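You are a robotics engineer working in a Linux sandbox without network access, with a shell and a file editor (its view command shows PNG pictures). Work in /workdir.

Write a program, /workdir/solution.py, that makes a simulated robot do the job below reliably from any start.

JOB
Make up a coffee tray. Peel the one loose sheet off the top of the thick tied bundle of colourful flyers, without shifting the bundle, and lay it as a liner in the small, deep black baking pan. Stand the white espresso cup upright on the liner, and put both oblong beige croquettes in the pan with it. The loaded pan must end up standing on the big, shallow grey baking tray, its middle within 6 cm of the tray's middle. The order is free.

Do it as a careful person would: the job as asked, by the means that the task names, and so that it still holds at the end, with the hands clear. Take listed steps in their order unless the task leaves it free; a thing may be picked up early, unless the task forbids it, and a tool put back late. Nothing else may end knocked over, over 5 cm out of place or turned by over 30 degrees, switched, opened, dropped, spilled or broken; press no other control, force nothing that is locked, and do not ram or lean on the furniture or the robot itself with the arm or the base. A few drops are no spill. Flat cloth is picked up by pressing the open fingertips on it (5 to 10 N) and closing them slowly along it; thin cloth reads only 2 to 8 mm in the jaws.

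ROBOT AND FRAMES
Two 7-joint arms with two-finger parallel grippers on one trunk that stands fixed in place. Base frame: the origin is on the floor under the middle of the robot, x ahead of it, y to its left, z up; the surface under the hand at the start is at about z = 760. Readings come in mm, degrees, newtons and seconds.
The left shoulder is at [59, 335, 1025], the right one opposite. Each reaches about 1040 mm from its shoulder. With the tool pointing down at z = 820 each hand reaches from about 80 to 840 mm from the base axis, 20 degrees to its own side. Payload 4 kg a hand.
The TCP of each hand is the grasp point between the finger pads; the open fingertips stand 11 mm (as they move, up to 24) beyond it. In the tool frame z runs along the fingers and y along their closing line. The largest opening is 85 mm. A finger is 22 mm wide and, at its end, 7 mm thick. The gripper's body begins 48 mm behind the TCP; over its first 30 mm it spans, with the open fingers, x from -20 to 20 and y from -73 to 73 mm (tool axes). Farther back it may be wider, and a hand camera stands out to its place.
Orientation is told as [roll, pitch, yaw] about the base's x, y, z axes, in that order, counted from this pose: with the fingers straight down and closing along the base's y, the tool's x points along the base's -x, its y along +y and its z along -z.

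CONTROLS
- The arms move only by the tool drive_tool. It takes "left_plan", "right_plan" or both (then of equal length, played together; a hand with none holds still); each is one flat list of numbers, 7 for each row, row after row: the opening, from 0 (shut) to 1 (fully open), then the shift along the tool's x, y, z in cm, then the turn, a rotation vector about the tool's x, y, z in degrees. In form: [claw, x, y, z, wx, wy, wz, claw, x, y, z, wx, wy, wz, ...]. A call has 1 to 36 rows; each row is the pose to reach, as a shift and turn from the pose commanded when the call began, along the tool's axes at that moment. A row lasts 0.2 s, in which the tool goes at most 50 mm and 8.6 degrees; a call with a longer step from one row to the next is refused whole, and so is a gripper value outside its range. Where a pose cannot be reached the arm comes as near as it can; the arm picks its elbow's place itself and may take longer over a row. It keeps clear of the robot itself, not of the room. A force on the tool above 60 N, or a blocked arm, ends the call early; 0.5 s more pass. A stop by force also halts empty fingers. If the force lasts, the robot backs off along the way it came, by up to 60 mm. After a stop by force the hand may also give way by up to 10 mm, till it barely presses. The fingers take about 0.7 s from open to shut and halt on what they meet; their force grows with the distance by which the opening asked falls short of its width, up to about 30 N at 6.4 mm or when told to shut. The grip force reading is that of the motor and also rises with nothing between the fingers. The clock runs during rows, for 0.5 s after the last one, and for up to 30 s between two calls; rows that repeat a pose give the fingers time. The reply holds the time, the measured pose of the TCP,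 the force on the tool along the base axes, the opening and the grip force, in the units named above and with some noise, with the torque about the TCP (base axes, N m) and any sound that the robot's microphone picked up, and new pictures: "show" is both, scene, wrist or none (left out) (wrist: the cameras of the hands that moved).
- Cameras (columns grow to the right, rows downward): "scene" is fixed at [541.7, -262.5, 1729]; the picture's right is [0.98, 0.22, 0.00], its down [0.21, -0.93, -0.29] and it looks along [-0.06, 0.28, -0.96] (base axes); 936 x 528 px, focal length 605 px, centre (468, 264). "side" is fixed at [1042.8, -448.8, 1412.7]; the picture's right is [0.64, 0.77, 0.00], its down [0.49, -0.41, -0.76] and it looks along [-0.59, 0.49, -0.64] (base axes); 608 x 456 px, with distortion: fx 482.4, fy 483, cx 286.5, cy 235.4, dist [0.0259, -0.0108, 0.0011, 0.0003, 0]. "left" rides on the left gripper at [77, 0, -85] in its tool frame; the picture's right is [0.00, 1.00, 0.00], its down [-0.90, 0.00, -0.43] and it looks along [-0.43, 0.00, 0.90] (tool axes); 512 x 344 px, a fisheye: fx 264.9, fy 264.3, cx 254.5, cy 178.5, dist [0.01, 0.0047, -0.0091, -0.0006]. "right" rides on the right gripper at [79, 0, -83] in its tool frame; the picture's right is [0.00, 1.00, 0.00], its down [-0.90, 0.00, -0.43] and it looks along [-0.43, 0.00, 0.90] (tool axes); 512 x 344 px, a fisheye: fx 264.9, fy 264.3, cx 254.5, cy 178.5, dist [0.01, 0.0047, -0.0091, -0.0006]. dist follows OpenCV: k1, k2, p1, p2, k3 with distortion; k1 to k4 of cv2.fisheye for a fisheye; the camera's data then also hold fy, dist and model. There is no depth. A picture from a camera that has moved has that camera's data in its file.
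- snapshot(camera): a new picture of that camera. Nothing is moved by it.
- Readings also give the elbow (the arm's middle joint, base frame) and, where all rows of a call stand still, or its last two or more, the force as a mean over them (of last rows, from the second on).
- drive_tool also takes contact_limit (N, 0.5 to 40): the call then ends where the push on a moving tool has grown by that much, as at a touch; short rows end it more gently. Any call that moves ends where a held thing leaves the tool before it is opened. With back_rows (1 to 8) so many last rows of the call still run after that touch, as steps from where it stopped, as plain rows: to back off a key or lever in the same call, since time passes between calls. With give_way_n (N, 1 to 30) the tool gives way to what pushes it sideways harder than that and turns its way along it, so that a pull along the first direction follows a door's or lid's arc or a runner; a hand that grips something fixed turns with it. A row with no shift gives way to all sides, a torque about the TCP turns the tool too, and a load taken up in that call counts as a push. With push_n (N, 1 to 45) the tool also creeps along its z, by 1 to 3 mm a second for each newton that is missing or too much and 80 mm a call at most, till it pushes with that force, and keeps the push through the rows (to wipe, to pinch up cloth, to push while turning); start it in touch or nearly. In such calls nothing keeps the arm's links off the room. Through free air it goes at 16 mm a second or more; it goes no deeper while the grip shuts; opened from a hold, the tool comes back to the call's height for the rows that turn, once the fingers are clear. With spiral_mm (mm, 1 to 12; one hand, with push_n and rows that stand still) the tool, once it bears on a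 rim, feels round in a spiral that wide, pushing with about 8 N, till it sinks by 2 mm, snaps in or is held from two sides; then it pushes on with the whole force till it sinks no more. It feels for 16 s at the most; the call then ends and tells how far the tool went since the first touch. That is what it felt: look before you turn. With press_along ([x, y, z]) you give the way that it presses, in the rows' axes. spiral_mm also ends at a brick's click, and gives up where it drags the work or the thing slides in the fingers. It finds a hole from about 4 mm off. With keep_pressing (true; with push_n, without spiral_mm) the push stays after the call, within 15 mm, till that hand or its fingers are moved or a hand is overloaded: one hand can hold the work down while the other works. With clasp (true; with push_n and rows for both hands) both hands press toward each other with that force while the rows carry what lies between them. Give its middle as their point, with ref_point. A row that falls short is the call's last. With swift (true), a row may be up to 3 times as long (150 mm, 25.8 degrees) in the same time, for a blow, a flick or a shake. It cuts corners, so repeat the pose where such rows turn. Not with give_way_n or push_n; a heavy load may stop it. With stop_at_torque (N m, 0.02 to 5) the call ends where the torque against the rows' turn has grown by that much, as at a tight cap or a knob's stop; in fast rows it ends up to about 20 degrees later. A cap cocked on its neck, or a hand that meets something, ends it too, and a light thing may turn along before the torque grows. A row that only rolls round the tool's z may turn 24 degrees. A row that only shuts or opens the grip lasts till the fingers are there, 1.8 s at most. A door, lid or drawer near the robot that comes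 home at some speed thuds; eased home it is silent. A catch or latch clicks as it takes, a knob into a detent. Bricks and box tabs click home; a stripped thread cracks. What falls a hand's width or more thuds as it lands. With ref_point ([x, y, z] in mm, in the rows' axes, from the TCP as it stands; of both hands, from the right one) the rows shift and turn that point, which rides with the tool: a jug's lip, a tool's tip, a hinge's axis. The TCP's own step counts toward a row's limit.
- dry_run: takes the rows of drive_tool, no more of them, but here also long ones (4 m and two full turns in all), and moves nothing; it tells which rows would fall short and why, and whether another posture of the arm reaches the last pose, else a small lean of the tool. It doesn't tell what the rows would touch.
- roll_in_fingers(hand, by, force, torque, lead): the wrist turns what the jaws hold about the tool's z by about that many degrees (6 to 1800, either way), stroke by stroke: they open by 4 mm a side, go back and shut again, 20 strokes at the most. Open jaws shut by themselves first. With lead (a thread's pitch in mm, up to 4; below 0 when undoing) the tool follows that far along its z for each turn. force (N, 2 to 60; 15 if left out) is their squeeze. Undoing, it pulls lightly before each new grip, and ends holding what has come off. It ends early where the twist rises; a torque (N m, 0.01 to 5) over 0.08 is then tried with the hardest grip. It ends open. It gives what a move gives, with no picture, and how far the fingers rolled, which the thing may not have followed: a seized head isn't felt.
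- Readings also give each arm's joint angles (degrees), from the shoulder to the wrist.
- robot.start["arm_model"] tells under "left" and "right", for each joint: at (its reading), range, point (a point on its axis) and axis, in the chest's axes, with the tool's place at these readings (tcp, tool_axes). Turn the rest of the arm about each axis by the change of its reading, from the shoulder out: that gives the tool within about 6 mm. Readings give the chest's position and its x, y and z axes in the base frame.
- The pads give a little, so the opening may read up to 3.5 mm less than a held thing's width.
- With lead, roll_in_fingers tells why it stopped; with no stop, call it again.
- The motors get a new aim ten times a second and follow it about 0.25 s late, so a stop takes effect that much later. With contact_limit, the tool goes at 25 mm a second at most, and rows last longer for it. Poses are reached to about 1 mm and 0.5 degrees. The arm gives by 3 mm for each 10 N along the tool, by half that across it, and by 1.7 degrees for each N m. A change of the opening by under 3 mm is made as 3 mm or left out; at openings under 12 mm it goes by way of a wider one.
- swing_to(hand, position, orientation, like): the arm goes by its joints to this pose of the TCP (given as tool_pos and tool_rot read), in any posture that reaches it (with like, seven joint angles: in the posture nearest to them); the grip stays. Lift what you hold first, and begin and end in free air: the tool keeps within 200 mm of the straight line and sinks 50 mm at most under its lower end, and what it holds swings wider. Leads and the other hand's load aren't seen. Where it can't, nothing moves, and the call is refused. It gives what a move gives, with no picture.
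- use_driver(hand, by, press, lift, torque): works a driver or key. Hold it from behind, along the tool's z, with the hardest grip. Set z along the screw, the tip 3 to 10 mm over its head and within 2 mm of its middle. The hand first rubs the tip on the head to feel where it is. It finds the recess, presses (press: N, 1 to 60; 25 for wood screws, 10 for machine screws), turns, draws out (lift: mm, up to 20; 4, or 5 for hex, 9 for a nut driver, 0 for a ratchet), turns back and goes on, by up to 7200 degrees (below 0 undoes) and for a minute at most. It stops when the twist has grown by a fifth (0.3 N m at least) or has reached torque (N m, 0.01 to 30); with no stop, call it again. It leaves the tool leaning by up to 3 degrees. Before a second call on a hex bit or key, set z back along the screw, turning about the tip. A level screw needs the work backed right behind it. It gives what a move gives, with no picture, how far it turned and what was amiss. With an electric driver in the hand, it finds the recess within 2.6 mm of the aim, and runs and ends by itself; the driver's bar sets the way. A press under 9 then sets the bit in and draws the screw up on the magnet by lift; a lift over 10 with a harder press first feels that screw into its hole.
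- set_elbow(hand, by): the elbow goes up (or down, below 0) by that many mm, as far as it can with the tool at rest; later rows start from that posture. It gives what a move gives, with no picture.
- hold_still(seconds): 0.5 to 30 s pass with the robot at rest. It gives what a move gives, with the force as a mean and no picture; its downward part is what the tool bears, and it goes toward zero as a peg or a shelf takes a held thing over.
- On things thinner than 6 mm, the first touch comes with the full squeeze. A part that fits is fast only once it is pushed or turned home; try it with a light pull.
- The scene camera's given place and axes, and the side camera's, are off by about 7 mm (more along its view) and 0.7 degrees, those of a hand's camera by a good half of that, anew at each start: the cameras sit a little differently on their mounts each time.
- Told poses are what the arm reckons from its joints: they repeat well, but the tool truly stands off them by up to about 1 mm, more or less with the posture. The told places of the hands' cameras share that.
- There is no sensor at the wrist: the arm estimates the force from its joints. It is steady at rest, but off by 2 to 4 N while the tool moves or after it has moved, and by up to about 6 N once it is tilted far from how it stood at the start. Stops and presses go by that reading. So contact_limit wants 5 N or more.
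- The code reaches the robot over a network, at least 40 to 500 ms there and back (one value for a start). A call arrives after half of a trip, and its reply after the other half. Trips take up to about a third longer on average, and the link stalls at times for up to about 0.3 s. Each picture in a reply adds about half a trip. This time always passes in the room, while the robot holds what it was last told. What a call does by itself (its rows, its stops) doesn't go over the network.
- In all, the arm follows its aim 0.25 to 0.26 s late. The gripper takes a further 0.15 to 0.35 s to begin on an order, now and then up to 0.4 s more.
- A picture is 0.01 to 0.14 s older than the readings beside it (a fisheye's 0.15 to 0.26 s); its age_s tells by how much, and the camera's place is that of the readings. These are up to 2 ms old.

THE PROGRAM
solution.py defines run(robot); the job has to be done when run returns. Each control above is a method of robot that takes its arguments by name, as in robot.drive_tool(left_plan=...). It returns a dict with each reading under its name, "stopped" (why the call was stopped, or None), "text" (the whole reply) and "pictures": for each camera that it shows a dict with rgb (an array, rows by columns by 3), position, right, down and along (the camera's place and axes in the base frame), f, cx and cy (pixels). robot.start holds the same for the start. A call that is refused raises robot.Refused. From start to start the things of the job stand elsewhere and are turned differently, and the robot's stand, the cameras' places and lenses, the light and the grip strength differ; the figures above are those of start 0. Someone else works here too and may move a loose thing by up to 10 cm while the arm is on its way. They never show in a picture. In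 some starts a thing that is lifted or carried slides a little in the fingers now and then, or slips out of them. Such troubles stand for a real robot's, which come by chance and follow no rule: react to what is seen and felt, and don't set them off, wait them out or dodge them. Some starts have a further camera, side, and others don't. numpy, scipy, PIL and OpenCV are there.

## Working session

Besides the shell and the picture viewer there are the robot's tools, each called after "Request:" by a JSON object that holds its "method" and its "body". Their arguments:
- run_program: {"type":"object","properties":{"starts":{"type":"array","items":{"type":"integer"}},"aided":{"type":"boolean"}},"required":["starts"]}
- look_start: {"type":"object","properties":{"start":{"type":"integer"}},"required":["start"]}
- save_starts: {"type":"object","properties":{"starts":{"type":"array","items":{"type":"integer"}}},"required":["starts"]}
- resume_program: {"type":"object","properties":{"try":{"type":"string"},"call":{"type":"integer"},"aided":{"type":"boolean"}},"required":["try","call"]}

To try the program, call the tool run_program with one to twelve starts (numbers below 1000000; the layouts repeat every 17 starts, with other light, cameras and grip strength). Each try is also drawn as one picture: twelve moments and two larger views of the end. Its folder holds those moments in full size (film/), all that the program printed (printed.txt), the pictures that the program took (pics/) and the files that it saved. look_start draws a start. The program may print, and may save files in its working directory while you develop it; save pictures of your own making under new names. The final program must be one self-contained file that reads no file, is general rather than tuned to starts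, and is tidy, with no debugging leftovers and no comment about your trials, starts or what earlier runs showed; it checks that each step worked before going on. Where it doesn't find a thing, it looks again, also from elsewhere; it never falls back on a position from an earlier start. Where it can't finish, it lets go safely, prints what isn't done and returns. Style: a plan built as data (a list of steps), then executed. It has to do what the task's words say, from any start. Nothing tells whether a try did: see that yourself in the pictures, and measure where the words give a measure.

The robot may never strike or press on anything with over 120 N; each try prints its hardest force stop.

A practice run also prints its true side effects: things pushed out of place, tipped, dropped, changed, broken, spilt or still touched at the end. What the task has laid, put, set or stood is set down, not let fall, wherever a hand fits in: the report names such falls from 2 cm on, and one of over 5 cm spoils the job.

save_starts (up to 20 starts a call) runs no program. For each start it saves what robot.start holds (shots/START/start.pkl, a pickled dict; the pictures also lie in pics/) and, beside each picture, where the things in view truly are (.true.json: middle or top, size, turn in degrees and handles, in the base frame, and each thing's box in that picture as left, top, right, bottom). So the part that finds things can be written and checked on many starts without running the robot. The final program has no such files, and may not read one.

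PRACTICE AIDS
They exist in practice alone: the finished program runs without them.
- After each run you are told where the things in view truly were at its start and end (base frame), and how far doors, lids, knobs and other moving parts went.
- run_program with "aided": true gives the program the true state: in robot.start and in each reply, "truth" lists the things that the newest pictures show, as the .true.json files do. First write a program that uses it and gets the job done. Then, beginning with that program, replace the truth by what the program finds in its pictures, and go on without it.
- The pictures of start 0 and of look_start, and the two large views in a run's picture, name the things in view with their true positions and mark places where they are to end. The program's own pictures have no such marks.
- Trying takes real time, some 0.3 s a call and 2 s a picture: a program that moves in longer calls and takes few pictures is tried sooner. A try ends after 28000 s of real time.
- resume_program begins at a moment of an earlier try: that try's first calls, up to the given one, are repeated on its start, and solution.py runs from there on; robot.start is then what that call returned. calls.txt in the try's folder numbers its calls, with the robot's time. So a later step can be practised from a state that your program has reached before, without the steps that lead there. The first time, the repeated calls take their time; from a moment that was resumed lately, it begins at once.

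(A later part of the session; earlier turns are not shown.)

View /workdir/dev/s.jpg

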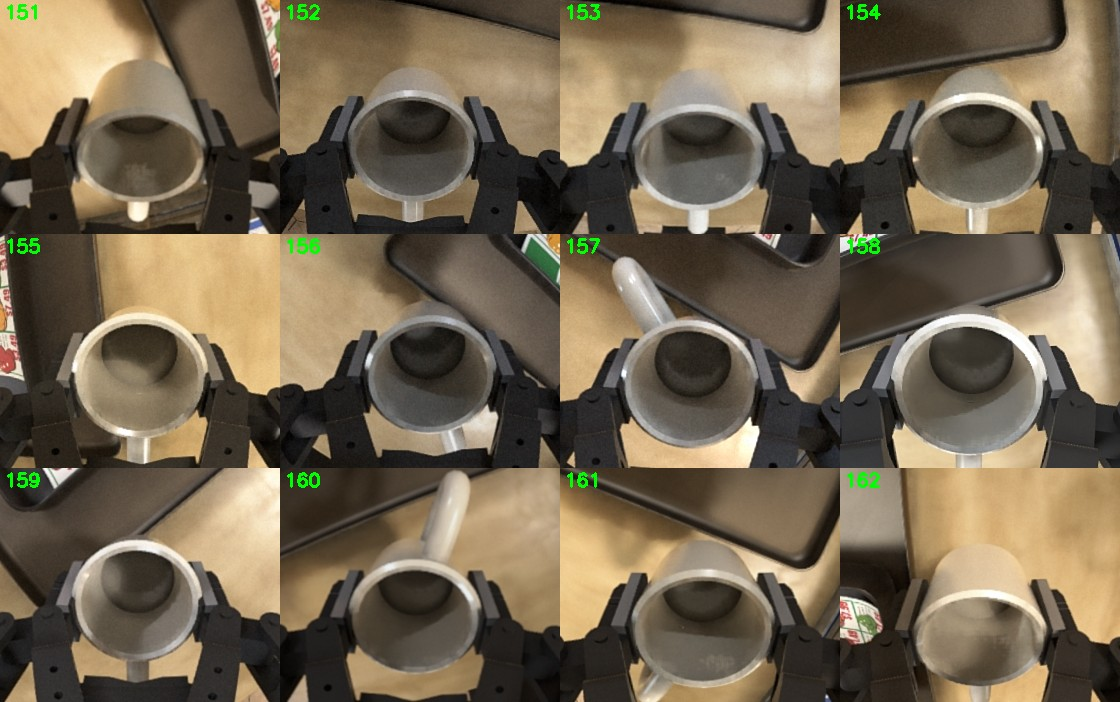

